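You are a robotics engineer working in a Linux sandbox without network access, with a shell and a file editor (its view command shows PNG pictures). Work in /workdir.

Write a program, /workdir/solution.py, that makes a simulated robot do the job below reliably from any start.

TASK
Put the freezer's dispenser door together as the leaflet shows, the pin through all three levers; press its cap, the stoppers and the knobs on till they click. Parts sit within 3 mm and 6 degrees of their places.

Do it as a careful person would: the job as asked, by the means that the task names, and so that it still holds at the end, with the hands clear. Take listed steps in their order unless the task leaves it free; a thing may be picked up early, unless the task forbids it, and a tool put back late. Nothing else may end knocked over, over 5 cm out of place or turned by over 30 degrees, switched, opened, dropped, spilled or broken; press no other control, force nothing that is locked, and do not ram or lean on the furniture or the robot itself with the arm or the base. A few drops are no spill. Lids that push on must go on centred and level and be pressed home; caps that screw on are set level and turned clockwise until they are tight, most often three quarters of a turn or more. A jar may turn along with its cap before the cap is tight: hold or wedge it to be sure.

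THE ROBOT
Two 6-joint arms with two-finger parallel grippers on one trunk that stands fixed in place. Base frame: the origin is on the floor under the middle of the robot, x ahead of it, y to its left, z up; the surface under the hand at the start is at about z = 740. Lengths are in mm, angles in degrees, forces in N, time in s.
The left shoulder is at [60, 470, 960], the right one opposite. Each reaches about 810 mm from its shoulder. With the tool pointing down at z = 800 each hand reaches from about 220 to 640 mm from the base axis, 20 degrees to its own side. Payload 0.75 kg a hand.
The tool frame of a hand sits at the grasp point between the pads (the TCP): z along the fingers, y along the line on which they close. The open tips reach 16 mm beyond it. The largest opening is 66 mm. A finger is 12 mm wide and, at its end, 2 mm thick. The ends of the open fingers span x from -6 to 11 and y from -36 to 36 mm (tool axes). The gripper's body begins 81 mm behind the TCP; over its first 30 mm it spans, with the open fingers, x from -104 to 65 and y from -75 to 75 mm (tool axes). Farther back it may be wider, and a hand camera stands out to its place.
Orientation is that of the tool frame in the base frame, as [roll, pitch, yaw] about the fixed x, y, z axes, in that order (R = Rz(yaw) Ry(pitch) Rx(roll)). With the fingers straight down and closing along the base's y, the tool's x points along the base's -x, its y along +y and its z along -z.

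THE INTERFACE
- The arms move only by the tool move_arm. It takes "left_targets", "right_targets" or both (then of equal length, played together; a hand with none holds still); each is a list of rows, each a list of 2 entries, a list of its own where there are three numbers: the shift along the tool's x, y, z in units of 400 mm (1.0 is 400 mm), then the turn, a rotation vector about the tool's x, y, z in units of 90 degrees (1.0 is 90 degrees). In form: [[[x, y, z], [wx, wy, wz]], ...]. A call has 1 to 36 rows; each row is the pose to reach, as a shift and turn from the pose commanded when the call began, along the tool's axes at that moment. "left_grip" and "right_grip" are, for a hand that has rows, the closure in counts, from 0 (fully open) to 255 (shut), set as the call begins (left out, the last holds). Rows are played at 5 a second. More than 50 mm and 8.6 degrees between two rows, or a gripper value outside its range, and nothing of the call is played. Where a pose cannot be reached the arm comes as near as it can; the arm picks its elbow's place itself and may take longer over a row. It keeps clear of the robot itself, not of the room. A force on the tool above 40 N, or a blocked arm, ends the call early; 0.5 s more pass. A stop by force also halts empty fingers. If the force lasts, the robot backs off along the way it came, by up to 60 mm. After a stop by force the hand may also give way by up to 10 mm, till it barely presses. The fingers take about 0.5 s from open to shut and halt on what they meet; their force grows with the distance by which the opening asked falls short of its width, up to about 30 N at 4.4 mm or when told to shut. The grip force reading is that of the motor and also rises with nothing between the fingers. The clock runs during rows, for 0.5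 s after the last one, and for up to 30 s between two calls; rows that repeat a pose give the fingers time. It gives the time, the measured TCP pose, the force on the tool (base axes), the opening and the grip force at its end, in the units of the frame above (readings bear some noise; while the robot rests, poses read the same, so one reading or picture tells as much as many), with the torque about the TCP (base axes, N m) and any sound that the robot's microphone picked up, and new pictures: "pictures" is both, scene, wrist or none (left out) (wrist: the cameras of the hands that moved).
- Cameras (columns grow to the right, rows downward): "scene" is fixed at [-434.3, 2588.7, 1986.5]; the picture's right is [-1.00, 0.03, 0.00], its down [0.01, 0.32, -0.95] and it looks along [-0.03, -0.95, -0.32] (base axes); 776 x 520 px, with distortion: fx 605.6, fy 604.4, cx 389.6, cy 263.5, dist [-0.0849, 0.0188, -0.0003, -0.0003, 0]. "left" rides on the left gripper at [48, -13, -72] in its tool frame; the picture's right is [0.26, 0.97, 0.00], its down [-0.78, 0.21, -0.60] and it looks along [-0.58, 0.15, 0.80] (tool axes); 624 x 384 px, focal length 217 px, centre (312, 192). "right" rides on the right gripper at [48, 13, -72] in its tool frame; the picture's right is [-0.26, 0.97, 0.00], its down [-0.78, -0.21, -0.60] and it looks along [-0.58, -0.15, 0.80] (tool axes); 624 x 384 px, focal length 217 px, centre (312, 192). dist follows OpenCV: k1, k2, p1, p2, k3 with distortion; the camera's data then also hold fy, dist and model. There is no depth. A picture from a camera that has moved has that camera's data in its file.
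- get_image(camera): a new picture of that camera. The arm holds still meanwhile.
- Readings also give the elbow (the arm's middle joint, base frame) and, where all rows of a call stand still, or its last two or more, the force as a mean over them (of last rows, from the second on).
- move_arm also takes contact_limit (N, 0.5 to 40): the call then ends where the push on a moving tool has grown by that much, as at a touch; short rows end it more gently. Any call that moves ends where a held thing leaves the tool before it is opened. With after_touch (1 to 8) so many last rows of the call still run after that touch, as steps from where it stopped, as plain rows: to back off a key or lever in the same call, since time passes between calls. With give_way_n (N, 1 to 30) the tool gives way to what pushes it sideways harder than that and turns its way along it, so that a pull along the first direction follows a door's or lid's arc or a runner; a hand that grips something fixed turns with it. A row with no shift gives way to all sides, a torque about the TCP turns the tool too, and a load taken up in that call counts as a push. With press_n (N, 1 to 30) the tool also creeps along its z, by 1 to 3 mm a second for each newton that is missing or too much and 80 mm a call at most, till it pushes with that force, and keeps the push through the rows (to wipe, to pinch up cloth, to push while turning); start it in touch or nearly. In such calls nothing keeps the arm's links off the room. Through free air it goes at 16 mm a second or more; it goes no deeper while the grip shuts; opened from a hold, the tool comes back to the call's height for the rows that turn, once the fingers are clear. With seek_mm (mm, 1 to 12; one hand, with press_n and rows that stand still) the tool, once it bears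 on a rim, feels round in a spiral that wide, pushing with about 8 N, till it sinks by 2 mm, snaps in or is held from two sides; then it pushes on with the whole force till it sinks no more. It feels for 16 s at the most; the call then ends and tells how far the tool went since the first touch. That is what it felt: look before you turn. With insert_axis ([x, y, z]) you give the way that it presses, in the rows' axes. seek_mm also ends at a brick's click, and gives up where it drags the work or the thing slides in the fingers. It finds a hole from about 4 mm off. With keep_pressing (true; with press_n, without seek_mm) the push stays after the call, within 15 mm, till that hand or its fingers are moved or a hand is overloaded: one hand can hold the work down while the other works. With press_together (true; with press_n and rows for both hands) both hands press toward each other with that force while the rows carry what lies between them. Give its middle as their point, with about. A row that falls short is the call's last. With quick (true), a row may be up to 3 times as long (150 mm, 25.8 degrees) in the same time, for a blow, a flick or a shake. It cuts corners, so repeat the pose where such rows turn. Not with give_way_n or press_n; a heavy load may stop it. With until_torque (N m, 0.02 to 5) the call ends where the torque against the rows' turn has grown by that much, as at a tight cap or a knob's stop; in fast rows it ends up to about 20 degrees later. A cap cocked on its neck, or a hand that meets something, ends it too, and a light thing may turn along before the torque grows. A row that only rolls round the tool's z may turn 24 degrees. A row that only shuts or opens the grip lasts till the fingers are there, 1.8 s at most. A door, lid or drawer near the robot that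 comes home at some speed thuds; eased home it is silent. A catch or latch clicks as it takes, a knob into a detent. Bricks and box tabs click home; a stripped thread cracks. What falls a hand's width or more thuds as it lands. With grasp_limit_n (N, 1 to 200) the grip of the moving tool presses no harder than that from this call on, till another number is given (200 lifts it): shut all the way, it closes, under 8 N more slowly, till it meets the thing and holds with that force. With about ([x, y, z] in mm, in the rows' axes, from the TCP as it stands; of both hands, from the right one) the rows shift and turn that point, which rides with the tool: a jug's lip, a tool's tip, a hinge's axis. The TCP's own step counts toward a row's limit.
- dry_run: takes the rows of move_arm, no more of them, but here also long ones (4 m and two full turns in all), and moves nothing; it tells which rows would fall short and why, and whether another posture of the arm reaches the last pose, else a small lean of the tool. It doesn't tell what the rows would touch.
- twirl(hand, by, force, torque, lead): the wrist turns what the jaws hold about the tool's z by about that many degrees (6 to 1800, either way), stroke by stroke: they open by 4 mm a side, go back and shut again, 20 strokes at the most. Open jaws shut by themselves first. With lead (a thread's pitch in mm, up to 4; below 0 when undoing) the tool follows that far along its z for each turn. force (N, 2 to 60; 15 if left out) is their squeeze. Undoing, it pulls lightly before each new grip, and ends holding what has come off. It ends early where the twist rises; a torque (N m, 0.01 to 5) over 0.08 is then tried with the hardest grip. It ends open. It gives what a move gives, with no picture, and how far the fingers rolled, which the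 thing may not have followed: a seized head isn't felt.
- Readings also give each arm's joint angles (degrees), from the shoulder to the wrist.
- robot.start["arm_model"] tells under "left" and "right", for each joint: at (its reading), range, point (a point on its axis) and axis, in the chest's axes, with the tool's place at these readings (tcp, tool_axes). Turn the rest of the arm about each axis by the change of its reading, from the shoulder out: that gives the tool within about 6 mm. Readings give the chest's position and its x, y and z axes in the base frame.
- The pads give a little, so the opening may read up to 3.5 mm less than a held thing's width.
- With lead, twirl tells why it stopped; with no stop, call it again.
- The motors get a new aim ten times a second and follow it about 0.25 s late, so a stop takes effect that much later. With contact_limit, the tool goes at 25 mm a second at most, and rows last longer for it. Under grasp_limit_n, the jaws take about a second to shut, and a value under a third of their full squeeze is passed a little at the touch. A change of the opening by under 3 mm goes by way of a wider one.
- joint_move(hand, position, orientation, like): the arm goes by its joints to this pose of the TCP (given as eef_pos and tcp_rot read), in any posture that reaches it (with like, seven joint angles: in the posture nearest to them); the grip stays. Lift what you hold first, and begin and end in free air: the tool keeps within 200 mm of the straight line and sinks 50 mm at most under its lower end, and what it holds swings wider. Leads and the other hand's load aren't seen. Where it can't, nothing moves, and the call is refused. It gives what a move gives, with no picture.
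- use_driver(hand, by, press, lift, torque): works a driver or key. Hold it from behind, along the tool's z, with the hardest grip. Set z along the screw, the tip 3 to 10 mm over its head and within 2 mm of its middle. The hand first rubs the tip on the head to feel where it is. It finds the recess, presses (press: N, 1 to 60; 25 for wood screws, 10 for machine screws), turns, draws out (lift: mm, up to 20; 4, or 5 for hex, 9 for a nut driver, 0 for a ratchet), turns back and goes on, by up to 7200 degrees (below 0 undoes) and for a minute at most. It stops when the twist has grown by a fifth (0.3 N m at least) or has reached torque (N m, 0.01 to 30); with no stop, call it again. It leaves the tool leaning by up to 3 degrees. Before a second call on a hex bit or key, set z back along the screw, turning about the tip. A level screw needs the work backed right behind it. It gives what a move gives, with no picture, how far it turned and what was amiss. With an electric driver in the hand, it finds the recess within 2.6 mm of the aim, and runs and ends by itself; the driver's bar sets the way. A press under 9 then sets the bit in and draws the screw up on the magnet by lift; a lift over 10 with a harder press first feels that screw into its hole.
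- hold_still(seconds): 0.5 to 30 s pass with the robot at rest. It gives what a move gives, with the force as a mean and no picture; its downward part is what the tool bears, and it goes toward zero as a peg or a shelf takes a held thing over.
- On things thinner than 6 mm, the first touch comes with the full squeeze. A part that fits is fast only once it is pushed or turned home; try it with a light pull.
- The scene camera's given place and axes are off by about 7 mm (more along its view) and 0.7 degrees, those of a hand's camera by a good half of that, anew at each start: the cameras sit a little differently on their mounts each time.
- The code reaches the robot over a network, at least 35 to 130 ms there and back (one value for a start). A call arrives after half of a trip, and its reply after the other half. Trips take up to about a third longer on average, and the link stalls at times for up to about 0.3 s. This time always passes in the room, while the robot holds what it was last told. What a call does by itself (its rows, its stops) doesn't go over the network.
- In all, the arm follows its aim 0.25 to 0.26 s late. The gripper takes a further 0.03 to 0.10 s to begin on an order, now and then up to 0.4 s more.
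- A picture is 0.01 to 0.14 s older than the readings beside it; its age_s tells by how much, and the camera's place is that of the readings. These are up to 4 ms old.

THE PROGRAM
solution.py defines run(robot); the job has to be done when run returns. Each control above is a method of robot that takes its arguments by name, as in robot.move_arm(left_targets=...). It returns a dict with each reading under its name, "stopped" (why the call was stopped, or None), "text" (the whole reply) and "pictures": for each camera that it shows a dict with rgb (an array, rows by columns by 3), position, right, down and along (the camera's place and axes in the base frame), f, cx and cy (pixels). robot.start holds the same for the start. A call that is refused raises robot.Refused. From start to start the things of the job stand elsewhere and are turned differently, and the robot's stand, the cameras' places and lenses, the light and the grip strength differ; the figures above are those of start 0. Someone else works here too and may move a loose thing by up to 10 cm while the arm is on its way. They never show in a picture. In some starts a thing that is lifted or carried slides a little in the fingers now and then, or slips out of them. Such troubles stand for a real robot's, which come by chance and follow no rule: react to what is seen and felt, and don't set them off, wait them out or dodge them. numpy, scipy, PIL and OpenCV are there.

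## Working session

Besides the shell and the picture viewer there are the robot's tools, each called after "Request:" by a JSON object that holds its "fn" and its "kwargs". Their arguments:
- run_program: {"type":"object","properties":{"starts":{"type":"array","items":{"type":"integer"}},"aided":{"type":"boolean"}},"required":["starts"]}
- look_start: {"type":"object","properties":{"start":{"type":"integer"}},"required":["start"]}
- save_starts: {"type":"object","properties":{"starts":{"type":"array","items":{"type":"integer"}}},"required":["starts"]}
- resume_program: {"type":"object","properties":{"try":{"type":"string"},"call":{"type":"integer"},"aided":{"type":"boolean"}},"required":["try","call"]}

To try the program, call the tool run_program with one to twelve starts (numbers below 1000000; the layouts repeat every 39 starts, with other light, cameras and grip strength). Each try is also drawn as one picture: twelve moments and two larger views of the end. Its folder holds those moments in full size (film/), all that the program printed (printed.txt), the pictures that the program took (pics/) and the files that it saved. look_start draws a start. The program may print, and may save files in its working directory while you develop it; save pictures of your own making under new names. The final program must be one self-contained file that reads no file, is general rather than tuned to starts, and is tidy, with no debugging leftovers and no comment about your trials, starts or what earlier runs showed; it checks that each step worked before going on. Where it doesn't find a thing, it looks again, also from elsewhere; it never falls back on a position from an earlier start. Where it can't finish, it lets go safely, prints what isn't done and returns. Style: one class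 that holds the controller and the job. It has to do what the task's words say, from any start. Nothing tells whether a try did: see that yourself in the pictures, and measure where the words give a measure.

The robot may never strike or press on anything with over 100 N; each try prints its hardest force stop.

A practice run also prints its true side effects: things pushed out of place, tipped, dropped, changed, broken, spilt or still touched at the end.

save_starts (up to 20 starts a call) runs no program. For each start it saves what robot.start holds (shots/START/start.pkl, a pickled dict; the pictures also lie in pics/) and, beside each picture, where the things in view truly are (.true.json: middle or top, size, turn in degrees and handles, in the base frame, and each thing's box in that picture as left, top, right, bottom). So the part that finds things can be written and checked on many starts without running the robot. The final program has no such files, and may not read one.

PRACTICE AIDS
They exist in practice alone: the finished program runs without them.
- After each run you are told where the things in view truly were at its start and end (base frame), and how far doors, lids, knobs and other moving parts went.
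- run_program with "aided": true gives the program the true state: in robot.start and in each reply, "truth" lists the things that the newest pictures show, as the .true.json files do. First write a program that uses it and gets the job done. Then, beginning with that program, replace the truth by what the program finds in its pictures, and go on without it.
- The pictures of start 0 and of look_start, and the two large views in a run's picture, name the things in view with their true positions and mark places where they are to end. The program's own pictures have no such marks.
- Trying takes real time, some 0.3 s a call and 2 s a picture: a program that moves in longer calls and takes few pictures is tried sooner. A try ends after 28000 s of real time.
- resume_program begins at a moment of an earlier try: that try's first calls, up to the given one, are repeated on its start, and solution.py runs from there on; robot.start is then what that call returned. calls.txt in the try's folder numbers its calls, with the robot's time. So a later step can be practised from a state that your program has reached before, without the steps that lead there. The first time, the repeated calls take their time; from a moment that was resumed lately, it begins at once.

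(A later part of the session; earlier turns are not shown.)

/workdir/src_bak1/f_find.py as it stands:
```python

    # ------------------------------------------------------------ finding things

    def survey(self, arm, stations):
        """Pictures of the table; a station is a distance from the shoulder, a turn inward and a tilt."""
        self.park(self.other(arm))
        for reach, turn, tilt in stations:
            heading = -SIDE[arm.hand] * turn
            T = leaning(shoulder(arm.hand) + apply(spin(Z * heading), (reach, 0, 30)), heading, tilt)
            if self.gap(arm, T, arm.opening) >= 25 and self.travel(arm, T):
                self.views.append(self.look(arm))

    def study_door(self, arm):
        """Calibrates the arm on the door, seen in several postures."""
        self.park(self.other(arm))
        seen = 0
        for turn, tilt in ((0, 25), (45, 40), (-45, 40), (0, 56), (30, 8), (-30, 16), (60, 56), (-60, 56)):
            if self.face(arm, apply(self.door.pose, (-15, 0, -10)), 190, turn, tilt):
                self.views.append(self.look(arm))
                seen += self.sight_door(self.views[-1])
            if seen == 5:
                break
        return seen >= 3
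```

```bash
cd /workdir && cat src/f_find.py src/g_plan.py
```

```text
    # ------------------------------------------------------------ finding things

    def survey(self, stations):
        """Pictures of the table; a station is a distance from the shoulder, a turn inward and a tilt."""
        for arm in self.arms:
            self.park(self.other(arm))
            self.set_opening(arm, WIDE)
            for reach, turn, tilt in stations:
                heading = -SIDE[arm.hand] * turn
                for rise in (30, 70, 110):
                    T = leaning(shoulder(arm.hand) + apply(spin(Z * heading), (reach, 0, rise)), heading, tilt)
                    if self.strain(arm, T) < np.inf and self.gap(arm, T, WIDE) >= 25 and self.travel(arm, T):
                        self.views.append(self.look(arm))
                        break

    def develop(self):
        """Brings the views' camera poses up to date and names their colours."""
        for arm in self.arms:
            arm.slack = np.eye(4)
            views = [view for view in self.views if view.arm is arm]
            for view in views:
                view.camera = self.tool(arm, view.q) @ arm.mount
            label_views(views)

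    def find_door(self):
        """Finds the black door with bare table round it, and calibrates both arms roughly on it."""
        self.develop()
        black, bare = votes(self.views, GRID + Z * 70) @ liking("black"), votes(self.views, GRID)[..., 0]
        cells, yaws = 2 * np.argwhere(black[::2, ::2] > 0.4), [spin(Z * yaw) for yaw in range(-45, 46, 5)]
        around = patch((-100, -160), (-76, 160), (72, -160), (96, 160), (-76, -186), (72, -162), (-76, 162), (72, 186))
        scores = pattern(black, cells, yaws, patch((-44, -96), (32, 96))) + pattern(bare, cells, yaws, around)
        if scores.max(initial=0) < 1:
            return False
        yaw, cell = np.unravel_index(scores.argmax(), scores.shape)
        self.door_guess = on_table(cells[cell], pose(Z * (DOOR_TOP - TABLE)) @ yaws[yaw])
        self.door, self.sightings = new_thing(DOOR, self.door_guess), []
        self.things, self.errors, self.covariance = [self.door], np.zeros(len(DOUBT)), np.diag(DOUBT**2)
        for view in sorted(self.views, key=lambda view: -visible(view, DOOR, self.door.pose).weight.sum()):
            self.sight_door(view)
        return len(self.sightings) >= 2

    def find_leaflet(self, shares):
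        """Finds the leaflet by its long white lower edge with bare table before it."""
        bare, white = shares[..., 0], shares @ liking("white")
        cells, yaws = np.argwhere((white > 0.3) & grown(bare > 0.5, 8)), [spin(Z * yaw) for yaw in range(-45, 46)]
        before = patch((-22, -210), (-6, 210), (-6, -238), (18, -214), (-6, 214), (18, 238))
        scores = pattern(white, cells, yaws, patch((2, -204), (18, 204))) + pattern(bare, cells, yaws, before)
        self.note('leaflet', scores.max(initial=0))
        if scores.max(initial=0) > 1.1:
            yaw, cell = np.unravel_index(scores.argmax(), scores.shape)
            foot = on_table(cells[cell], yaws[yaw])
            self.things += [new_thing(LEAFLET, foot @ spin(Y * 27)), new_thing(LEAFLET_FOOT, foot)]

    def find_furniture(self):
        """Finds the table's top, its free spots, the leaflet and other large things, which count as tall; gives
        the cells that smaller things stand on."""
        self.develop()
        self.things = [thing for thing in self.things if thing is self.door or thing.seat is not None]
        shares = votes(self.views, GRID, self.things)
        top = shrunk(covered([block_over(blobs(shrunk(shares[..., 0] > 0.5, 8))[0], 99)], 0), 4)
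        self.find_leaflet(shares * top[..., None])
        shares = votes(self.views, GRID, self.things)
        taken = top & (shares[..., 1:].sum(2) > 3 * shares[..., 0] + 0.1) & ~covered(self.things, 8)
        self.things += [block_over(cells, 330) for cells in blobs(grown(shrunk(taken, 32), 32))]
        self.spots = GRID[::6, ::6][(shrunk(top, 40) & shrunk(shares[..., 0] > 0.3, 16))[::6, ::6]] - Z * CELL
        self.dbg = shares[..., 0], taken, top
        return taken & ~covered(self.things, 8)

    def find_things(self):
        """Lists the things on the table anew: the known shapes one by one, where colours and edges show them, and
        a plain block for anything else."""
        taken = self.find_furniture()
        near, cells = grown(taken, 12), np.argwhere(grown(taken, 4))
        points = GRID[near][:, None] + np.outer(range(23), Z * CELL)
        shares = votes(self.views, points, self.things)
        wanted = [(shape, [np.eye(4)], None, "white") for shape in (HOLDER, CRADLE)]
        wanted += [(task.kind.shape, task.kind.rests, task.kind, task.colour) for task in self.steps if not task.part]
        wanted.sort(key=lambda entry: entry[2] is LEVER)
        volume = np.zeros((*taken.shape, 23), np.float32)
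        for shape, rests, kind, colour in wanted:
            volume[near] = shares @ liking(colour)
            poses = all_round(rests, len(kind.turns) if kind else 1, 10)
            inside, around = (pattern(volume, cells, poses, layer(shape, *span)) for span in ((-99, -1.2), (5, 9)))
            T = self.best_match(shape, poses, cells, inside - around / 2)
            if T is not None:
                self.things.append(new_thing(shape, T, kind, colour))
                inside = clearance(shape, apply(inv(T), points.reshape(-1, 3))) < 2
                shares[inside.reshape(points.shape[:2])] = np.eye(len(TINTS))[0]
        volume[near] = shares[..., 0] < 0.25
        for rest in blobs(grown(shrunk(taken & ~covered(self.things, 12), 8), 8)):
            self.things.append(block_over(rest, CELL * (2 + volume[tuple(rest.T)].cumprod(1).sum(1).max())))
        self.dbg += (taken & ~covered(self.things, 10),)

    def best_match(self, shape, poses, cells, scores):
        """Of the poses with the best scores, the one whose edges show best; None if none of them shows."""
        best, floor = (0.39, None), max(0.25, scores.max(initial=0) - 0.35)
        for _ in range(16):
            if scores.max(initial=0) <= floor:
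                break
            k, cell = np.unravel_index(scores.argmax(), scores.shape)
            guess, distances = on_table(cells[cell], poses[k]), norm(cells - cells[cell]) * CELL
            views = sorted(self.views, key=lambda view: -visible(view, shape, guess, self.things).weight.sum()
                           / norm((view.camera - guess)[:3, 3]))
            fit = locate(views[:5], shape, guess, spread_about(inv(poses[k]), (3, 3, 0.7, 0.3, 0.3, 6)), self.things, 1)
            self.note('   cand', NAMES[id(shape)], guess[:3, 3], k, scores[k, cell], fit.score, fit.seen, fit.surprise)
            best = max(best, (fit.score - 0.002 * fit.surprise, fit.pose), key=lambda choice: choice[0])
            alike = np.einsum("nij,ij->n", poses[:, :3, :3], poses[k, :3, :3]) > 2.4
            scores[np.ix_(alike, distances < 22)] = -1
            if fit.score - 0.002 * fit.surprise > 0.48:
                scores[:, distances > (-1 if guess[2, 2] > 0.9 else 30)] = -1
        self.note(' BEST', NAMES[id(shape)], best[0])
        return best[1]

    def study_door(self, arm):
        """Calibrates the arm on the door, seen in several postures."""
        self.park(self.other(arm))
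        seen = 0
        for turn, tilt in ((0, 25), (45, 40), (-45, 40), (0, 56), (30, 8), (-30, 16), (60, 56), (-60, 56)):
            if self.face(arm, apply(self.door.pose, (-15, 0, -10)), 190, turn, tilt):
                self.views.append(self.look(arm))
                seen += self.sight_door(self.views[-1])
            if seen == 5:
                break
        return seen >= 3

    # ------------------------------------------------------------ planning

    def strain(self, arm, poses):
        """A cost for each of many tool poses: it grows near the joints' ends and is infinite beyond them."""
        q = self.posture(arm, poses)
        margin = joint_margin(q)
        return np.where(margin > 1, ((14 - margin).clip(0) / 6)**2 + (q[..., 3] / 120)**2 + (q[..., 5] / 170)**2, np.inf)

    def way_out(self, arm, T, opening, part):
        """The cost of having the open hand round a part at T, and the best shift that takes the hand away."""
        gap, best = self.gap(arm, T, opening, part), (np.inf, None)
        if gap > 1:
            level = abs(T[2, 1]) < 0.1
            for way in (-T[:3, 2], unit(Z - T[:3, 2]), Z)[:3 if level else 1]:
                if joint_margin(self.posture(arm, pose(way * AWAY) @ T)) > 0:
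                    least = min(gap, *(self.gap(arm, pose(way * AWAY * k / 3) @ T, opening, part) for k in (1, 2, 3)))
                    best = min(best, (tightness(least), way * AWAY), key=lambda choice: choice[0])
                    if least == gap:
                        break
        return best

    def pick_cost(self, arm, T, part):
        return self.way_out(arm, T, open_width(part.kind, T), part)[0]

    def seat_cost(self, arm, T, part, seat):
        """The cost of bringing a part to its seat with the tool ending at T."""
        cost = self.way_out(arm, T, part.kind.width + 10, part)[0] if arm.hand in part.kind.hands else np.inf
        for share in (1, 0.5) if cost < np.inf else ():
            before = pose(-seat[:3, :3] @ part.kind.way * (part.kind.travel + HOVER) * share) @ T
            cost = max(cost, tightness(self.gap(arm, before, part.kind.width, part)), self.strain(arm, before))
        return cost

    def cheapest(self, arm, poses, cost_of, budget=np.inf):
        """The cost and the index of the best of these tool poses, if it is within the budget."""
        strains, best = self.strain(arm, poses), (np.inf, None)
        for k in np.argsort(strains):
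            if strains[k] >= min(budget, best[0] - 0.3):
                break
            cost = strains[k] + cost_of(poses[k])
            if cost < min(budget, best[0]):
                best = cost, k
        return best

    def plan_grasp(self, part, place, seat, budget=np.inf):
        """The best arm and grasp for a part at this place; with a seat, one that can take it straight there."""
        kind, choices, best = part.kind, [], None
        for arm in [arm for arm in self.arms if seat is None or arm.hand in kind.hands]:
            picks = place @ kind.turns @ kind.grasps[:, None]
            ends = picks if seat is None else seat @ kind.turns @ kind.holds[:, None]
            bounds = kind.costs + self.strain(arm, picks).min(1) + (seat is not None) * self.strain(arm, ends).min(1).clip(max=999)
            choices += [(bound, arm, k, picks[k], ends[k]) for k, bound in enumerate(bounds) if bound < 999]
        for bound, arm, k, picks, ends in sorted(choices, key=lambda choice: choice[0]):
            if bound >= budget:
                break
            cost = kind.costs[k]
            if seat is not None:
                cost += self.cheapest(arm, ends, lambda T: self.seat_cost(arm, T, part, seat), budget - cost)[0]
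            more, turn = self.cheapest(arm, picks, lambda T: self.pick_cost(arm, T, part), budget - cost)
            if turn is not None:
                best = Record(part=part, arm=arm, cost=cost + more, grasp=kind.turns[turn] @ kind.grasps[k],
                              hold=inv(kind.turns[turn] @ kind.holds[k]))
                budget = best.cost - 0.3
        return best

    def plan_fetch(self, parts, seat):
        """The best way to get one of these parts to the seat, straight or by way of a place on the table."""
        plans = [self.plan_grasp(part, part.pose, seat, 30) for part in parts]
        best = min(filter(None, plans), key=lambda plan: plan.cost, default=None)
        for part in parts:
            plan = self.plan_grasp(part, part.pose, None, (best.cost if best else 99) - DETOUR)
            if plan:
                best, best.cost = plan, plan.cost + DETOUR
        return best

    def plan_seat(self, arm, seat):
        """The cost of seating the held part, and how it is to be turned there."""
        turns = arm.held.kind.turns
        cost, turn = self.cheapest(arm, seat @ turns @ inv(arm.hold), lambda T: self.seat_cost(arm, T, arm.held, seat))
        return cost, turns[turn or 0]

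    def plan_set_down(self, arm, seat):
        """Where to stand the held part so that it can be gripped anew for its seat."""
        part, kind = arm.held, arm.held.kind
        others = [thing for thing in self.things if thing is not part]
        spots = [pose(spot) for spot in self.free_spots()
                 if room(spot + np.outer((45, 75), Z), -20, others) >= 25 and room(spot[None] + Z * 5, 20, others) >= 25]
        yaws = np.array([spin(Z * angle) for angle in range(0, 360, 24)])
        choices = []
        for place in (np.array(spots)[:, None] @ (yaws if len(kind.turns) == 1 else yaws[:1])).reshape(-1, 4, 4):
            choices.append((self.strain(arm, place @ kind.turns @ inv(arm.hold)).min(), place))
        ends = [kind.costs + self.seat_costs(taker, part, seat) for taker in self.arms]
        places = np.array([place for strain, place in choices if strain < np.inf])
        bounds = np.array([strain for strain, _ in choices if strain < np.inf])
        onward = np.full(len(places), 50.0)
        for taker, costs in zip(self.arms, ends):
            for k in np.argsort(costs)[:12 if len(kind.turns) == 1 else 3]:
                strains = self.strain(taker, places[:, None] @ kind.turns @ kind.grasps[k]).min(1)
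                onward = np.minimum(onward, costs[k] + strains)
        best = np.inf, None
        for k in np.argsort(bounds + onward)[:60]:
            if bounds[k] + onward[k] >= best[0] - 1:
                break
            ends = places[k] @ kind.turns @ inv(arm.hold)
            cost, turn = self.cheapest(arm, ends, lambda T: self.pick_cost(arm, T, part), 6)
            if turn is not None:
                plan = self.plan_grasp(part, places[k], seat, min(onward[k] + 4, 30))
                cost += plan.cost if plan else 50
                best = min(best, (cost, places[k] @ kind.turns[turn]), key=lambda choice: choice[0])
        return best[1]

    def seat_costs(self, arm, part, seat):
        """For each of the part's grasps, the cost of seating it so held."""
        kind = part.kind
        return np.array([self.cheapest(arm, seat @ kind.turns @ hold, lambda T: self.seat_cost(arm, T, part, seat), 20)[0]
                         if np.allclose(hold, grasp) else np.inf for hold, grasp in zip(kind.holds, kind.grasps)])

    def plan_press(self, arms, part, depth):
        """The best arm and tool pose for pushing a part on by so much with the shut fingertips."""
        way, plans = part.pose[:3, :3] @ part.kind.way, []
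        poses = part.pose @ part.kind.crown @ PRESSES
        for arm in arms:
            def cost_of(T):
                ends = pose(-way * HOVER) @ T, pose(way * depth) @ T
                return (between(T[:3, 2], way) / 30)**2 + max(
                    self.strain(arm, end) + tightness(self.gap(arm, end, 0, part)) for end in ends)
            cost, k = self.cheapest(arm, poses, cost_of)
            if k is not None:
                plans.append((cost, arm, poses[k]))
        if not plans:
            raise RuntimeError("there is no room to press the part")
        return min(plans, key=lambda plan: plan[0])[1:]
```

```bash
cd /workdir && cat src/h_skill.py src/i_job.py tails/base.py tails/t3.py tails/t2.py tails/probe.py build.py
```

```text
    # ------------------------------------------------------------ handling parts

    def measure(self, views, thing, guess, spread, tries=3):
        """The thing's pose as the views show it, or None if it isn't there."""
        fit = locate(views, thing.shape, guess, spread, self.blockers(thing), tries)
        return fit.pose if fit.score > 0.3 and fit.seen > 12 and fit.surprise < 30 else None

    def measure_hold(self, arm, views, doubt=1):
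        """Measures how the part lies in the fingers, where it may also have slid down or twisted; gives how far
        its nose is from where it was thought to be."""
        tool, kind = self.tool(arm), arm.held.kind
        guess, grip = tool @ arm.hold, inv(arm.hold) @ pose(PAD)
        slide = np.r_[grip[:3, :3] @ (tool[2, :3] * (4.5, 0, 4.5)), 0, 0, 0]
        spread = (spread_about(grip, np.array([0.8, 0.3, 0.8, 0.6, 1.2, 0.8]) * doubt) + np.outer(slide, slide)
                  + spread_about(pose(grip[:3, 3]), (0, 0, 0, 0, 0, 5 if kind is LEVER else 0)))
        found = self.measure(views, arm.held, guess, spread, 4)
        if found is None:
            return np.inf
        arm.hold = inv(tool) @ found
        return norm(apply(found, kind.nose) - apply(guess, kind.nose))

    def measure_seated(self, views, part):
        """Measures where a part sits on the door; False if it doesn't show there."""
        found = self.measure(views, part, part.pose, np.r_[0.7 + 2.5 * np.abs(part.kind.way), 1.2, 1.2, 1.2])
        if found is not None:
            part.pose, part.seat = found, inv(self.door.pose) @ found
        return found is not None

    def seat_of(self, task):
        """Where a step's part belongs, on the door and on the part that it sits on."""
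        seat = self.door.pose @ task.seat
        if task.base and task.base.part:
            seat[:3, 3] = (task.base.part.pose @ inv(task.base.seat) @ task.seat)[:3, 3]
        return seat

    def aim_of(self, task):
        """Where the hand lets go of a step's part."""
        return self.seat_of(task) @ pose(Z * task.kind.short)

    def pick(self, plan):
        """Takes a fresh look at the part, grips it and lifts it."""
        arm, part = plan.arm, plan.part
        self.park(self.other(arm))
        opening = open_width(part.kind, part.pose @ plan.grasp)
        away = self.way_out(arm, part.pose @ plan.grasp, opening, part)[1]
        self.set_opening(arm, opening)
        if not self.travel(arm, pose(away) @ part.pose @ plan.grasp):
            raise RuntimeError("there is no way to the part")
        spread = spread_about(inv(part.pose) @ pose(apply(part.pose, part.middle)), (4, 4, 1.2, 0.4, 0.4, 3))
        found = self.measure([self.look(arm)], part, part.pose, spread)
        if found is None:
            raise RuntimeError("the part isn't where it was")
        if len(part.kind.turns) > 1:
            found = pose(apply(found, part.middle)) @ swing(part.pose[:3, 2], found[:3, 2]) @ pose(
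                -apply(part.pose, part.middle)) @ part.pose
        part.pose, T = found, found @ plan.grasp
        self.move(arm, pose(away * 0.55) @ T, 2, way=unit(away))
        self.move(arm, T, 1.2)
        self.set_opening(arm, 0)
        if abs(arm.opening + 1.5 - part.kind.width) > 5:
            self.set_opening(arm, opening)
            self.move(arm, pose(away) @ T)
            raise RuntimeError("the fingers missed the part")
        arm.held, arm.hold = part, inv(self.tool(arm)) @ T @ plan.hold
        self.drive(arm, [self.posture(arm, pose(Z * 10 + away * share) @ T) for share in np.linspace(0, 1, 5)])
        self.measure_hold(arm, [self.look(arm)], 2 + abs(T[2, 1]) * 20)
        return arm

    def push(self, arm, goal, way, most, stride, rise=4):
        """Goes along the way to the goal, pushing harder, up to most N, where it is held up; a click ends it too.
        Gives how far it is from the goal then."""
        force, clicks, missing = 0, self.clicks, (goal - self.tool(arm))[:3, 3] @ way
        while missing > 0.4 and force <= most and self.clicks == clicks:
            lead = min(missing, stride if force == 0 else 3)
            done = self.drive(arm, self.line(arm, pose(way * (lead - missing)) @ goal, 3), way * force)
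            before, missing = missing, (goal - self.tool(arm))[:3, 3] @ way
            self.note('push', force, missing, self.reply[arm.hand + '_ft_force'], (self.tool(arm) - goal)[:3, 3])
            if not done:
                break
            if before - missing < 0.4 * lead:
                force += rise
            elif before - missing > lead + 1:
                force = max(0, force - rise / 2)
        return missing

    def let_go(self, arm):
        """Takes the load off, opens the fingers and draws the hand back."""
        part, opening = arm.held, arm.held.kind.width + 10
        self.drive(arm, [arm.q])
        T = self.tool(arm)
        part.pose = T @ arm.hold
        away = self.way_out(arm, T, opening, part)[1]
        arm.held = None
        self.set_opening(arm, opening)
        self.move(arm, pose(-T[:3, 2] * AWAY if away is None else away) @ T)

    def set_down(self, arm, place):
        """Stands the held part on the table."""
        if place is None or not self.travel(arm, pose(Z * 25) @ place @ inv(arm.hold)):
            raise RuntimeError("there is no room to set the part down")
        self.measure_hold(arm, [self.look(arm)])
        T = place @ inv(arm.hold)
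        self.move(arm, pose(Z * 5) @ T, 2)
        self.push(arm, pose(-Z * 6) @ T, -Z, 0, 3)
        self.let_go(arm)

    def press(self, arms, part, depth):
        """Sets the shut fingertips of one of these arms before a part that is to be pushed on by so much."""
        arm, T = self.plan_press(arms, part, depth)
        way = part.pose[:3, :3] @ part.kind.way
        self.park(self.other(arm))
        self.set_opening(arm, 0)
        if not self.travel(arm, pose(-way * HOVER) @ T):
            raise RuntimeError("there is no way to the part")
        self.move(arm, pose(-way * 5) @ T, 1.2, Z * 16, way)
        return arm, pose(way * depth) @ T, way

    def back_off(self, arm, way):
        arm.braces = False
        self.drive(arm, [arm.q])
        self.move(arm, pose(-way * HOVER) @ self.tool(arm))

    def press_home(self, task):
        """Pushes a part that is in its place the rest of its way, with the fingertips."""
        part, clicks = task.part, self.clicks
        depth = offset(inv(part.pose) @ self.seat_of(task))[:3] @ part.kind.way
        if part.kind is CAP:
            self.brace_pin(task.base.part)
        arm, goal, way = self.press([arm for arm in self.arms if arm.hand in part.kind.hands], part, depth)
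        self.push(arm, pose(way * 4) @ goal, way, part.kind.force, 10, 5)
        task.clicked |= self.clicks > clicks
        part.pose = self.seat_of(task)
        part.seat = inv(self.door.pose) @ part.pose
        self.back_off(arm, way)
        if part.kind is CAP:
            self.back_off(self.right, -way)
        return arm

    def brace_pin(self, pin):
        """Holds the pin's head against the door with the right hand's fingertips."""
        arm, goal, way = self.press([self.right], pin, 0)
        self.push(arm, pose(way * 6) @ goal, way, CAP.force, 5, 8)
        arm.braces = True

    def sight(self, arm, task, witness, doubt=1):
        """Looks at the door, the seat and the held part, also with the other hand as a witness; gives by how much
        the part had shifted in the fingers."""
        views = [self.look(arm) for arm in [arm] + [self.other(arm)] * witness]
        for view in views:
            self.sight_door(view)
        if task.base:
            self.measure_seated(views, task.base.part)
        return self.measure_hold(arm, views, doubt)

    def insert(self, arm, task, turn, wary):
        """Brings the held part before its seat, lines it up by sight and pushes it in. When wary, the other hand's
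        camera looks on."""
        part, kind, other = arm.held, arm.held.kind, self.other(arm)
        way = self.seat_of(task)[:3, :3] @ kind.way

        def before(distance):
            return pose(-way * distance) @ self.aim_of(task) @ turn @ inv(arm.hold)

        self.park(other)
        if not self.travel(arm, before(kind.travel + HOVER)):
            raise RuntimeError("there is no way to the seat")
        mouth = apply(before(kind.travel) @ arm.hold, kind.nose)
        witness = (wary or kind is PIN) and kind is not CAP and self.face(other, mouth, 200, 25 * SIDE[other.hand], 48)
        if kind is CAP:
            self.brace_pin(task.base.part)
        doubt = 2.5 if wary or kind is PIN else 1
        self.sight(arm, task, witness, doubt)
        for _ in range(4):
            self.move(arm, before(kind.travel + 4), 0.9, apply(arm.hold, kind.nose), way)
            if self.sight(arm, task, witness, doubt) < 1.5:
                break
        nose = apply(arm.hold, kind.nose)
        miss = apply(self.tool(arm), nose) - apply(before(0), nose)
        if norm(np.cross(miss, way)) > 0.9:
            self.move(arm, before(kind.travel + 4), 0.7, nose, way)
        self.note('lined', apply(self.tool(arm), nose) - apply(before(kind.travel), nose))
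        clicks, entered = self.clicks, self.push(arm, before(kind.travel - 7), way, min(kind.force, 8), 4) < 2.5
        if entered:
            if witness:
                self.park(other)
            entered = self.push(arm, before(0.5), way, min(kind.force, 16), 10) < 6
        if entered and kind is LEVER:
            entered = self.sight(arm, task, False) < np.inf and norm(
                apply(self.tool(arm) @ arm.hold, kind.nose) - apply(self.aim_of(task), kind.nose)) < 3.5
        if not entered:
            self.drive(arm, [arm.q])
            self.move(arm, pose(way * ((before(kind.travel + HOVER) - self.tool(arm))[:3, 3] @ way)) @ self.tool(arm))
        elif not kind.short and self.clicks == clicks:
            self.push(arm, before(-4), way, kind.force, 3, 7)
        if kind is CAP:
            self.back_off(other, -way)
        if entered:
            task.clicked = self.clicks > clicks
            self.let_go(arm)
            task.part, part.pose = part, self.aim_of(task) if kind is PIN else self.seat_of(task)
            part.seat = inv(self.door.pose) @ part.pose
        return entered

    def inspect(self, arm, task):
        """How far a step's part is from its seat, in its own axes; None if it doesn't show there from anywhere."""
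        crown = (task.part.pose @ task.kind.crown)[:3, 3]
        for turn in (None, 0, 40, -40):
            if turn is None or self.face(arm, crown - Z * 15, 170, turn, 40):
                view = self.look(arm)
                self.sight_door(view)
                if task.base:
                    self.measure_seated([view], task.base.part)
                if self.measure_seated([view], task.part):
                    return offset(inv(self.seat_of(task)) @ task.part.pose)
        return None

    # ------------------------------------------------------------ the job

    def holder(self):
        return next((arm for arm in self.arms if arm.held), None)

    def loose(self, task):
        return [part for part in self.things if part.kind is task.kind and part.colour == task.colour and part.seat is None]

    def fetch(self, task):
        """Gets a part for the step into a hand that can seat it, if need be by way of a place on the table."""
        for patience in (14, 20, 30, 40):
            arm = self.holder()
            if arm is None:
                plan = self.plan_fetch(self.loose(task), self.aim_of(task))
                if plan is None:
                    raise RuntimeError("no hand can get at the part" if self.loose(task) else "the part isn't to be seen")
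                arm = self.pick(plan)
            cost, turn = self.plan_seat(arm, self.aim_of(task))
            if cost < patience:
                return arm, turn
            self.set_down(arm, self.plan_set_down(arm, self.aim_of(task)))
        raise RuntimeError("the part can't be gripped in a way that fits its seat")

    def put_in(self, task):
        """Puts a part into its place; gives the arm that did it."""
        for attempt in range(4):
            arm, turn = self.fetch(task)
            if self.insert(arm, task, turn, attempt > 0):
                return arm
        raise RuntimeError("the part doesn't go in")

    def do_step(self, task):
        """Puts the step's part in, looks whether it is home and presses it till it is."""
        arm = self.put_in(task) if task.part is None else self.arms[task.seat[1, 3] < 0]
        if task.kind is PIN:
            arm = self.press_home(task)
        for pressed in range(3):
            error = self.inspect(arm, task)
            self.note('RESULT', task.name, error, task.clicked)
            if error is None:
                self.things.remove(task.part)
                task.part = None
                raise RuntimeError("the part isn't in its place")
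            home = error[:3] @ task.kind.way > -1.8
            task.done = (home or task.clicked) if pressed else (home and task.clicked == task.kind.clicks)
            if task.done:
                return
            arm = self.press_home(task)
        raise RuntimeError("the part doesn't go home")

    def recover(self):
        """After a mishap: draws the hands back, and looks over the table anew unless a part is still held."""
        for arm in self.arms:
            arm.braces = False
            self.drive(arm, [arm.q])
            if self.way_gap(arm, arm.q) < 15 and not arm.held:
                self.drive(arm, self.line(arm, self.tool(arm) @ pose(-Z * 30), 10))
        if not self.holder():
            self.look_over_table()

    def assemble(self, task):
        for attempt in range(6):
            try:
                if attempt:
                    self.recover()
                return self.do_step(task)
            except RuntimeError as mishap:
                print(f"{task.name}: {mishap}")


import pickle, time, traceback, sys
np.set_printoptions(suppress=True, linewidth=200, precision=1)
KINDS = {'draw valve': VALVE, 'twist valve': VALVE, 'prime stopper': STOPPER, 'draw lever': LEVER, 'lever knob': KNOB, 'pin cap': CAP, 'pivot pin': PIN}
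class Spy:
    def __init__(s, robot): s.r = robot; s.start = robot.start; s.Refused = robot.Refused; s.n = 0; s.truth = [robot.start.get('truth')]; s.log = []; s.t = 0; s.texts = []
    def __getattr__(s, name):
        def call(**k):
            r = getattr(s.r, name)(**k); s.n += 1; s.t = r.get('time', s.t)
            if r.get('truth') and r.get('pictures'): s.truth.append(r['truth'])
            if r.get('pictures'): s.rgb = list(r['pictures'].values())[0]['rgb']
            for l in r.get('text', '').split('\n'):
                if name != 'get_image' and l.strip() and not l.startswith(('left_', 'right_', 'time', 'chest')): s.texts.append('[%d] TEXT %s' % (s.n, l[:200]))
            s.log.append((s.n, name, {a: b for a, b in r.items() if a not in ('pictures', 'truth', 'text')}))
            return r
        return call
class Dev(DoorAssembly):
    def __init__(s, robot):
        s.pics = []; s.moves = []; s.notes = []; s.cpu = time.process_time(); super().__init__(Spy(robot))
    def new_arm(s, hand):
        return super().new_arm(hand) if s.robot.start['time'] == 0 else Record(hand=hand)
    def note(s, *a):
        t = ' '.join(str(round(float(x), 2)) if isinstance(x, (float, np.floating)) else str(x) for x in a); s.notes.append('[%d] ' % s.robot.n + t)
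    def look(s, arm):
        v = super().look(arm); v.n = s.robot.n
        s.pics.append(dict(n=v.n, hand=arm.hand, q=arm.q, opening=arm.opening, mount=arm.mount, camera=v.camera, f=v.f, cx=v.centre[0] + .5, cy=v.centre[1] + .5, rgb=s.robot.rgb, truth=s.robot.truth[-1])); return v
    def drive(s, arm, postures, force=None, **k):
        q0, sag = arm.q, arm.lag.copy(); r = super().drive(arm, postures, force, **k)
        s.moves.append(dict(n=s.robot.n, hand=arm.hand, q0=q0, path=np.array(postures), aim=inverse(arm.hand, arm.aim), q=arm.q, sag=sag, force=force, held=arm.held is not None, done=r)); return r
    def sight_door(s, view):
        r = super().sight_door(view); s.note('door', view.arm.hand, r, *((s.sightings[-1].error, s.sightings[-1].misfit) if r else ())); return r
    def measure(s, views, thing, guess, spread, tries=3):
        fit = locate(views, thing.shape, guess, spread, s.blockers(thing), tries); s.note('fit', thing.colour, fit.score, fit.seen, fit.surprise, offset(inv(guess) @ fit.pose))
        for view in views: [p for p in s.pics if p['n'] == view.n][0].setdefault('fits', []).append((thing.shape, inv(view.camera) @ fit.pose))
        return fit.pose if fit.score > 0.3 and fit.seen > 12 and fit.surprise < 30 else None
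    def pick(s, plan):
        G = plan.part.pose @ plan.grasp; s.note('PLAN', plan.part.colour, plan.arm.hand, plan.cost, plan.part.pose[:2, 3], 'tilt', between(G[:3, 2], -Z), 'head', bearing(-G[:3, 0] + G[:3, 2])); return super().pick(plan)
    def set_down(s, arm, place):
        s.note('RELAY', None if place is None else place[:3, 3]); return super().set_down(arm, place)
    def recover(s):
        s.note('RECOVER'); return super().recover()
    def free_spots(s):
        return [apply(s.door.pose, (x, y, -106)) for x in range(-190, 200, 30) for y in range(-420, 421, 30)]
    def save(s):
        open('notes.txt', 'w').write('\n'.join(s.notes) + '\n'); open('texts.txt', 'w').write('\n'.join(s.robot.texts) + '\n')
        pickle.dump(dict(pics=s.pics, moves=s.moves, errors=s.errors, door=s.door and s.door.pose, truth=s.robot.truth, log=s.robot.log), open('log.pkl', 'wb'))
        print('calls', s.robot.n, 'pics', len(s.pics), 'cpu %.0f' % (time.process_time() - s.cpu))
def run(robot):
    job = Dev(robot)
    try: main(job)
    except Exception: print(traceback.format_exc()[-900:])
    finally: job.save()
def latest(j, name):
    return [[t for t in T if t['name'] == name] for T in j.robot.truth if any(t['name'] == name for t in T)][-1]
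BINDER = block_shape((0, -39, 0), (285, 39, 318))
def true_fixtures(j):
    c = latest(j, 'dispenser door')[0]['centre']
    j.door_guess = pose((c[0] + 1, c[1], DOOR_TOP)); j.door = new_thing(DOOR, j.door_guess); j.things.append(j.door)
    j.things.append(new_thing(BINDER, pose((c[0] + 301 - 142, c[1] - 580, TABLE))))
def true_leaflet(j):
    t = latest(j, 'leaflet')[0]; j.things.append(new_thing(LEAFLET, pose((*t['centre'][:2], TABLE), Z * (t['yaw'] + 90)) @ pose(-96 * X, Y * 27)))
def true_parts(j, first=True):
    seen = {}
    for T in j.robot.truth:
        for t in T: seen[t['name'], round(t['centre'][0] / 8), round(t['centre'][1] / 8)] = t
    c = latest(j, 'dispenser door')[0]['centre']; knobs = [t.colour for t in j.steps if t.kind is KNOB and not t.part] * 2; out = []
    for t in seen.values():
        k = KINDS.get(t['name'])
        if k is None or t['centre'][2] > 800 or t['centre'][2] < 700 or any(norm(np.array(t['centre']) - o) < 10 for o in out): continue
        if t.get('tilt', 0) > 20 and k is not PIN: raise KeyError('LYING %s' % t)
        out.append(t['centre']); T = pose((*t['centre'][:2], TABLE))
        if k is LEVER: T = T @ spin(Z * (t['yaw'] + 90)) @ pose(-16 * X)
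        if k is PIN: T = pose(np.array(t['centre']) + Y * 98, X * 90)
        col = knobs.pop(0) if k is KNOB else {'draw valve': 'white', 'twist valve': 'blue', 'prime stopper': 'red', 'pin cap': 'green'}.get(t['name'], 'steel')
        j.things.append(new_thing(k.shape, T, k, col))
    if first: j.things += [new_thing(HOLDER, pose((c[0] + 26, c[1] - 260, TABLE))), new_thing(CRADLE, pose((c[0] - 124, c[1] - 237, TABLE)))]
def begin(j):
    true_fixtures(j)
    for arm in j.arms: j.wake(arm)
    for arm in j.arms: j.survey(arm, SURVEY)
    try: true_leaflet(j)
    except IndexError: print('no leaflet'); j.things.append(new_thing(LEAFLET, pose(j.door.pose[:3, 3] + (165, 0, -106), Y * 27)))
    for arm in j.arms[::-1]: j.study_door(arm)
    true_parts(j)
def checkpoint(j, name):
    d = {k: v for k, v in j.__dict__.items() if k not in ('robot', 'pics', 'moves', 'notes', 'views', 'reply')}
    class P(pickle.Pickler):
        def persistent_id(s, o):
            for n in ('VALVE', 'STOPPER', 'LEVER', 'PIN', 'CAP', 'KNOB', 'DOOR'):
                if o is globals()[n]: return n
    P(open('cp_%s_%d.pkl' % (name, j.robot.n), 'wb')).dump(d)
def restore(j, f):
    class U(pickle.Unpickler):
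        def persistent_load(s, n): return globals()[n]
    j.__dict__.update(U(open(f, 'rb')).load()); j.take_reading(j.robot.start)
    for k in range(99): next(NUMBERS)
def steps(j, last=99):
    for k, task in enumerate(j.steps[:last]):
        if task.done: continue
        j.assemble(task)
        if not task.done: print('gave up', task.name); break
        checkpoint(j, str(k))
def aided_rescan(j):
    j.robot.old = getattr(j.robot.__dict__, 'old', []) + j.robot.truth; j.robot.truth = []; j.things = [t for t in j.things if t.kind is None or t.seat is not None]
    for arm in j.arms: j.survey(arm, SURVEY)
    true_parts(j, False)
Dev.look_over_table = aided_rescan
def main(j):
    begin(j); checkpoint(j, 'begin'); steps(j)
def aided_rescan(j):
    raise KeyError('rescan')
Dev.look_over_table = aided_rescan
def main(j):
    restore(j, '/workdir/runs/016_start0/cp_5_310.pkl')
    for arm in j.arms: arm.lag, arm.lag_spread = LAG.copy(), LAG_DOUBT[:, :, None]**2 * np.eye(4)
    j.steps = leaflet_steps(); j.clicks = 0
    for t in j.steps[:6]: t.done = True; t.part = [p for p in j.things if p.seat is not None and norm((p.seat - t.seat)[:3, 3]) < 1][0]
    steps(j)
import re
def main(j):
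    for arm in j.arms: j.wake(arm)
    out=[]
    for arm in j.arms:
        for z in (760, 850, 980):
            for y in (-150, -50, 50, 150, 300):
                for head, tilt in ((None, 20), (0, 0)):
                    y2 = y * SIDE[arm.hand]; Ts = []
                    for x in range(330, 90, -10):
                        h = bearing(np.array([x, y2, 0]) - shoulder(arm.hand)) if head is None else head
                        Ts.append(leaning((x, y2, z), h, tilt))
                    rows = [(offset(inv(arm.aim) @ T).reshape(2, 3) / [[400], [90]]).tolist() for T in Ts]
                    try: t = j.robot.r.dry_run(**{arm.hand + '_targets': rows})['text']
                    except Exception as e: t = 'EXC ' + str(e)
                    out.append((arm.hand, z, y2, head, tilt, Ts, t))
    pickle.dump(out, open('probe.pkl', 'wb')); print(out[4][-1][:700])
import sys,glob
s=''.join(open(f).read() for f in sorted(glob.glob('/workdir/src/[a-y]_*.py')))
s+=''.join(open(f).read() for f in (['/workdir/tails/base.py','/workdir/tails/'+sys.argv[1]+'.py'] if len(sys.argv)>1 else ['/workdir/src/z_run.py']))
compile(s,'solution.py','exec'); open('/workdir/solution.py','w').write(s); print(s.count('\n'),'lines')
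```

```bash
cd /workdir && cat dev.py fake.py ft.py fv.py ed.py
```

```text
import pickle,glob,sys,time
from scipy.optimize import least_squares
open('/tmp/all_src.py','w').write(''.join(open(_f).read() for _f in sorted(glob.glob('/workdir/src/[a-y]_*.py')))); exec(compile(open('/tmp/all_src.py').read(),'/tmp/all_src.py','exec'))
np.set_printoptions(suppress=True,linewidth=200,precision=2)
def read_pose(r,h):
    T=pose(r[h+'_eef_pos']); T[:3,:3]=Rotation.from_euler('xyz',r[h+'_tcp_rot'],degrees=True).as_matrix(); return T
def given(pic):
    T=pose(pic['position']); T[:3,:3]=Rotation.from_matrix(np.array([pic['right'],pic['down'],pic['along']]).T).as_matrix(); return T
def draw(view,items,sc=2,box=None,mask=False,gamma=.7):
    im=cv2.resize(np.clip(getattr(view,'rgb',view.image),0,255).astype(np.uint8)[:,:,::-1],None,fx=sc,fy=sc,interpolation=cv2.INTER_CUBIC)
    im=(255*(im/255.)**gamma).astype(np.uint8)
    for k,(sh,T) in enumerate(items):
        e=visible(view,sh,T,[new_thing(*o) for j,o in enumerate(items) if j!=k])
        for p in e.pixel: cv2.circle(im,tuple(((p+.5)*sc*16-8).astype(int)),10,[(0,255,0),(0,0,255),(0,255,255),(255,0,255)][k%4],-1,cv2.LINE_AA,4)
    if mask: cv2.drawContours(im,cv2.findContours(cv2.resize(view.mask.astype(np.uint8),im.shape[1::-1],interpolation=0),cv2.RETR_LIST,1)[0],-1,(255,0,255),1)
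    im=cv2.rotate(im,cv2.ROTATE_180)
    return im if box is None else im[int(box[1]*sc):int(box[3]*sc),int(box[0]*sc):int(box[2]*sc)]
def tile(ims,cols,name='/workdir/m.png'):
    H=max(i.shape[0] for i in ims); W=max(i.shape[1] for i in ims)
    ims=[np.pad(i,((0,H-i.shape[0]),(0,W-i.shape[1]),(0,0))) for i in ims]
    while len(ims)%cols: ims.append(ims[0]*0)
    cv2.imwrite(name,np.vstack([np.hstack(ims[i:i+cols]) for i in range(0,len(ims),cols)]))
def label(im,t):
    im=im.copy(); cv2.putText(im,t,(4,14),0,.5,(0,0,0),3); cv2.putText(im,t,(4,14),0,.5,(0,255,255),1); return im
def bundle(build,P,free,views,Ts,sigs=(1.5,1,.7,.7),prior=(.01,)*6,psig=3.,eps=.05,groups=None):
    """shape parameters + one pose per group of views; build(P,view)"""
    P=dict(P); Ts=[T.copy() for T in Ts]; P0=dict(P); T0=[T.copy() for T in Ts]; m=len(free); N=m+6*len(Ts); groups=groups or list(range(len(views)))
    for sig in sigs:
        for it in range(2):
            H=np.zeros((N,N)); g=np.zeros(N); stat=[]; cache={}
            for j,v in zip(groups,views):
                key=getattr(v,'key',0)
                if key not in cache: cache[key]=build(P,key),[build({**P,k:P[k]+eps},key) for k in free]
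                sh,alt=cache[key]; T=Ts[j]; e=visible(v,sh,T)
                if len(e.index)<5: continue
                miss,w=match_edges(v,e,sig); sure=w; w=w*e.weight; S=inv(v.camera)@T; eye=inv(S)[:3,3]; J=np.zeros((len(miss),N))
                for k,a in enumerate(alt):
                    if len(a.edges)==len(sh.edges): J[:,k]=np.clip(((project(v,apply(S,outline(a,eye)[0][e.index]))-e.pixel)*e.normal).sum(1)/eps,-10,10)
                J[:,m+6*j:m+6*j+6]=np.einsum('ni,nij->nj',e.normal,e.motion)
                H+=J.T@(J*w[:,None]); g+=J.T@(w*miss); stat.append((len(w),w.sum()/e.weight.sum(),np.sqrt((w*miss**2).sum()/w.sum())))
            pw=np.r_[np.full(m,1/psig**2),np.tile(prior,len(Ts))]
            x0=np.r_[[P0[k]-P[k] for k in free],np.concatenate([offset(inv(T)@t0) for T,t0 in zip(Ts,T0)])]
            d=np.linalg.solve(H+np.diag(pw),g+pw*x0)
            for k,x in zip(free,d): P[k]+=x
            Ts=[T@step(d[m+6*j:][:6]) for j,T in enumerate(Ts)]
    return P,Ts,np.array(stat)
def load_views(run,recal=True):
    L=pickle.load(open(run+'/log.pkl','rb')); V=[]
    for p in L['pics']:
        k=12*HANDS.index(p['hand']); e=L['errors']
        v=new_view(p,forward(p['hand'],p['q']+e[k:k+6])@step(e[k+6:k+12])@p['mount'] if recal else p['camera'],finger_hulls(p['mount'],p['opening'])); v.rgb=p['rgb']; v.n=p['n']; v.hand=p['hand']; v.truth=p['truth']; V.append(v)
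    return L,V
def ortho(v,z=740,box=(100,1000,-800,700),res=2):
    x,y=np.meshgrid(np.arange(box[1],box[0],-res),np.arange(box[3],box[2],-res),indexing='ij'); P=apply(inv(v.camera),np.stack([x,y,0*x+z],-1)); px=project(v,P)
    return sample(v,px)*uncovered(v,P.reshape(-1,3)).reshape(x.shape)[...,None]
# offline control-flow test with an ideal kinematic robot
from dev import *
exec(open('tails/base.py').read())
A=pickle.load(open('allp.pkl','rb')); LAG*=0; LAG_DOUBT*=0
class Fake:
    Refused=KeyError
    def __init__(s,S): s.start=S; s.T={h:read_pose(S,h) for h in HANDS}; s.w={h:66. for h in HANDS}; s.t=0; s.worst=(99,)
    def reply(s,**k):
        r=dict(stopped=None,text='',time=s.t,**k)
        for h in HANDS: r.update({h+'_eef_pos':s.T[h][:3,3],h+'_tcp_rot':Rotation.from_matrix(s.T[h][:3,:3]).as_euler('xyz',degrees=True),h+'_grip_width':s.w[h],h+'_ft_force':0,h+'_joint angles':0})
        return r
    def joint_move(s,**k): return s.reply()
    def move_arm(s,**k):
        for h in HANDS:
            if h+'_targets' in k:
                T0=s.T[h]; arm=s.job.arms[HANDS.index(h)]
                for r in k[h+'_targets']:
                    s.T[h]=T0@step((np.array(r)*[[400],[90]]).ravel()); s.t+=.2; m=joint_margin(inverse(h,s.T[h]))
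                    if m<s.worst[0]: s.worst=(round(m,1),s.job.robot.n)
                s.t+=.6
            if h+'_grip' in k:
                w=66-k[h+'_grip']*66/255; pad=apply(s.T[h],PAD)[None]
                near=[p for p in s.job.things if p.kind and p.seat is None and clearance(p.shape,apply(inv(p.pose),pad))[0]<0]
                s.w[h]=max(w,near[0].kind.width-1.3) if near and w<1 else w
        return s.reply()
class Off(Dev):
    def look(s,arm): s.robot.n+=1; s.pics.append(0); return Record(arm=arm)
    def sight_door(s,v): return True
    def measure(s,views,thing,guess,spread,tries=3): return guess
    def look_over_table(s): pass
    def push(s,arm,goal,way,most,stride,rise=4): s.drive(arm,s.line(arm,goal,10)); return 0
    def face(s,*a):
        r=super().face(*a)
        if not r: s.note('NOFACE')
        return r
    def travel(s,arm,T):
        r=super().travel(arm,T)
        if not r and os.environ.get('DBG'):
            a,b=arm.q,s.posture(arm,T); print('   NOWAY',arm.hand,s.tool(arm)[:3,3]-s.door.pose[:3,3],T[:3,3]-s.door.pose[:3,3],a.round(),b.round(),'gaps %.1f %.1f'%(s.way_gap(arm,a),s.way_gap(arm,b)))
            for up in (10,24):
                c=[a,raised(a,up),raised(b,up),b]; print('     ',up,[round(min(s.way_gap(arm,q) for q in joint_line(arm.hand,x,y,14) or [x]),1) for x,y in zip(c,c[1:])])
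        return r
import os
for st in map(int,sys.argv[1:]):
    S=pickle.load(open(f'shots/{st}/start.pkl','rb')); S['truth']=A[st]; F=Fake(S); j=F.job=Off(F); true_fixtures(j); true_parts(j); j.things.append(new_thing(LEAFLET, pose(j.door.pose[:3, 3] + (175, 0, -106), Y * 27)))
    t0=time.time(); rep=[]
    for task in j.steps:
        n=len(j.notes)
        if not j.loose(task): task.part=new_thing(task.kind.shape,j.seat_of(task),task.kind,task.colour); task.part.seat=task.seat; j.things.append(task.part); rep.append('-'); continue
        try: j.do_step(task); bad=''
        except RuntimeError as e:
            bad='!'+str(e); p=(j.holder() and j.holder().held) or task.part or j.loose(task)[0]; task.part=p; p.seat=task.seat; p.pose=j.seat_of(task)
            for arm in j.arms: arm.held=None
        L=[l.split() for l in j.notes[n:]]; rep.append(task.name.split()[-1][0]+'>'.join(l[3][0].upper()+'%.0f'%float(l[4]) for l in L if l[1]=='PLAN')+'?'*sum(l[1]=='NOFACE' for l in L)+bad)
    print(st,*rep,'margin',*F.worst,'%.0fs'%(time.time()-t0),flush=True)
# offline finder test on picture logs
from dev import *
exec(open('tails/base.py').read())
import os
class Off(DoorAssembly):
    def __init__(s,L):
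        s.things,s.sightings,s.views=[],[],[]; s.steps=leaflet_steps(); s.door=None; s.errors,s.covariance=np.zeros(len(DOUBT)),np.diag(DOUBT**2); s.notes=[]
        s.left,s.right=s.arms=[Record(hand=h,mount=[p['mount'] for p in L['pics'] if p['hand']==h][0],slack=np.eye(4),offsets=slice(12*k,12*k+6),tweak=slice(12*k+6,12*k+12),held=None) for k,h in enumerate(HANDS)]
    def note(s,*a): s.notes.append(' '.join(str(round(float(x),2)) if isinstance(x,(float,np.floating)) else str(x) for x in a))
    def add(s,p):
        arm=s.arms[HANDS.index(p['hand'])]; v=s.view_of(arm,p,p['q'],p['opening']); arm.opening=p['opening']; s.views.append(v); return v
import dev
NAMES={id(LEAFLET_FOOT):'foot',id(HOLDER):'holder',id(CRADLE):'cradle',id(LEAFLET):'leaflet',id(DOOR):'door',id(VALVE.shape):'valve',id(STOPPER.shape):'stopper',id(LEVER.shape):'lever',id(PIN.shape):'pin',id(CAP.shape):'cap',id(KNOB.shape):'knob'}
dev.NAMES=NAMES
def plan_view(j):
    bare,taken,top=j.dbg[:3]; im=np.dstack([bare*255]*3).astype(np.uint8); im[taken]=(0,0,160); im[~top]//=2
    if len(j.dbg)>3: im[j.dbg[3]]=(255,0,255)
    im=cv2.resize(im,None,fx=2,fy=2,interpolation=0); px=lambda P:((P[:,:2]-GRID[0,0,:2])/CELL*2+1)[:,::-1].round().astype(np.int32)
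    for t in j.things: cv2.polylines(im,[cv2.convexHull(px(apply(t.pose,cloud(t.shape,50))))],True,(0,200,0),1)
    for p in px(j.spots): cv2.circle(im,tuple(p),1,(255,100,0),-1)
    return im[::-1,::-1].copy()
def compare(j,TH):
    out=[]; used=set()
    for t in TH:
        c=[f for f in j.things if f.shape is t.shape and (t.kind is KNOB or f.colour==t.colour or not t.kind)]
        f=min(c,key=lambda f:norm(apply(f.pose,f.middle)-apply(t.pose,t.middle)),default=None); nm=NAMES[id(t.shape)]
        if f is None: out.append('MISS '+nm); continue
        used.add(f.number); d=norm(apply(f.pose,f.middle)-apply(t.pose,t.middle)); ax=0 if t.kind is LEVER or not t.kind else 2; a=between(f.pose[:3,ax],t.pose[:3,ax]); a=min(a,180-a) if not t.kind else a
        out.append('%s%s%.0f'%('BAD ' if d>8 or a>10 else '',nm[:2],d)+('/%.0f'%a if a>2 else ''))
    out+=['EXTRA %s %s %s'%(NAMES.get(id(f.shape),'block'),f.pose[:2,3].round(),(f.half*2).round()) for f in j.things[1:] if f.number not in used and f.seat is None and f.shape is not LEAFLET_FOOT]
    return ' '.join(out)
if __name__=='__main__':
  ims=[]
  for run in sys.argv[1:]:
    L=pickle.load(open(glob.glob('runs/*'+run)[0]+'/log.pkl','rb')); L['pics']=L['pics'][:24]; j=Off(L); t0=time.time()
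    for p in L['pics'][:14]: j.add(p)
    for arm in j.arms: arm.mount=pose(np.array([48,-13*SIDE[arm.hand],-72])-arm.mount[:3,3])@arm.mount; j.fit_mount(arm)
    print(*j.notes); j.notes=[]; ok=j.find_door(); t1=time.time(); print(run,'door',ok,len(j.sightings),'guess',offset(inv(L['door'])@j.door_guess).round(),'fit',offset(inv(L['door'])@j.door.pose).round(1),'errors',np.abs(j.errors-L['errors'])[:24].max().round(1))
    for p in L['pics'][14:24]: j.sight_door(j.add(p))
    t2=time.time(); j.find_things(); T=Record(robot=Record(truth=[p['truth'] for p in L['pics']]),things=[],steps=leaflet_steps()); true_parts(T); true_leaflet(T)
    print('  ',compare(j,T.things),'| %.0f %.0f %.0f s'%(t1-t0,t2-t1,time.time()-t2),flush=True); ims.append(label(plan_view(j),run))
    print('    ',*[n.split()[1][:2]+n.split()[2] for n in j.notes if 'BEST' in n],j.notes[0])
    if os.environ.get('DBG'): print('\n'.join(j.notes))
  tile(ims,min(2,len(ims)),os.environ.get('OUT','m.png'))
# fv.py RUN FROM TO [scale cols]: pictures with their fits
from dev import *
L=pickle.load(open(glob.glob('runs/*'+sys.argv[1])[0]+'/log.pkl','rb')); a,b=map(int,sys.argv[2:4]); sc=float(sys.argv[4]) if len(sys.argv)>4 else 1.4; ims=[]
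for p in L['pics']:
    if a<=p['n']<=b:
        v=new_view(p,p['camera'],finger_hulls(p['mount'],p['opening'])); v.rgb=p['rgb']
        ims.append(label(draw(v,[(sh,v.camera@T) for sh,T in p.get('fits',[])],sc,(112,40,512,384)),'%d %s'%(p['n'],p['hand'])))
tile(ims,int(sys.argv[5]) if len(sys.argv)>5 else 3)
def sub(f,a,b):
    f='/workdir/'+(f if '/' in f or f.endswith('.py') else __import__('glob').glob('/workdir/src/'+f+'_*.py')[0][9:]); s=open(f).read(); assert s.count(a)==1,(f,a[:60],s.count(a)); open(f,'w').write(s.replace(a,b))
```

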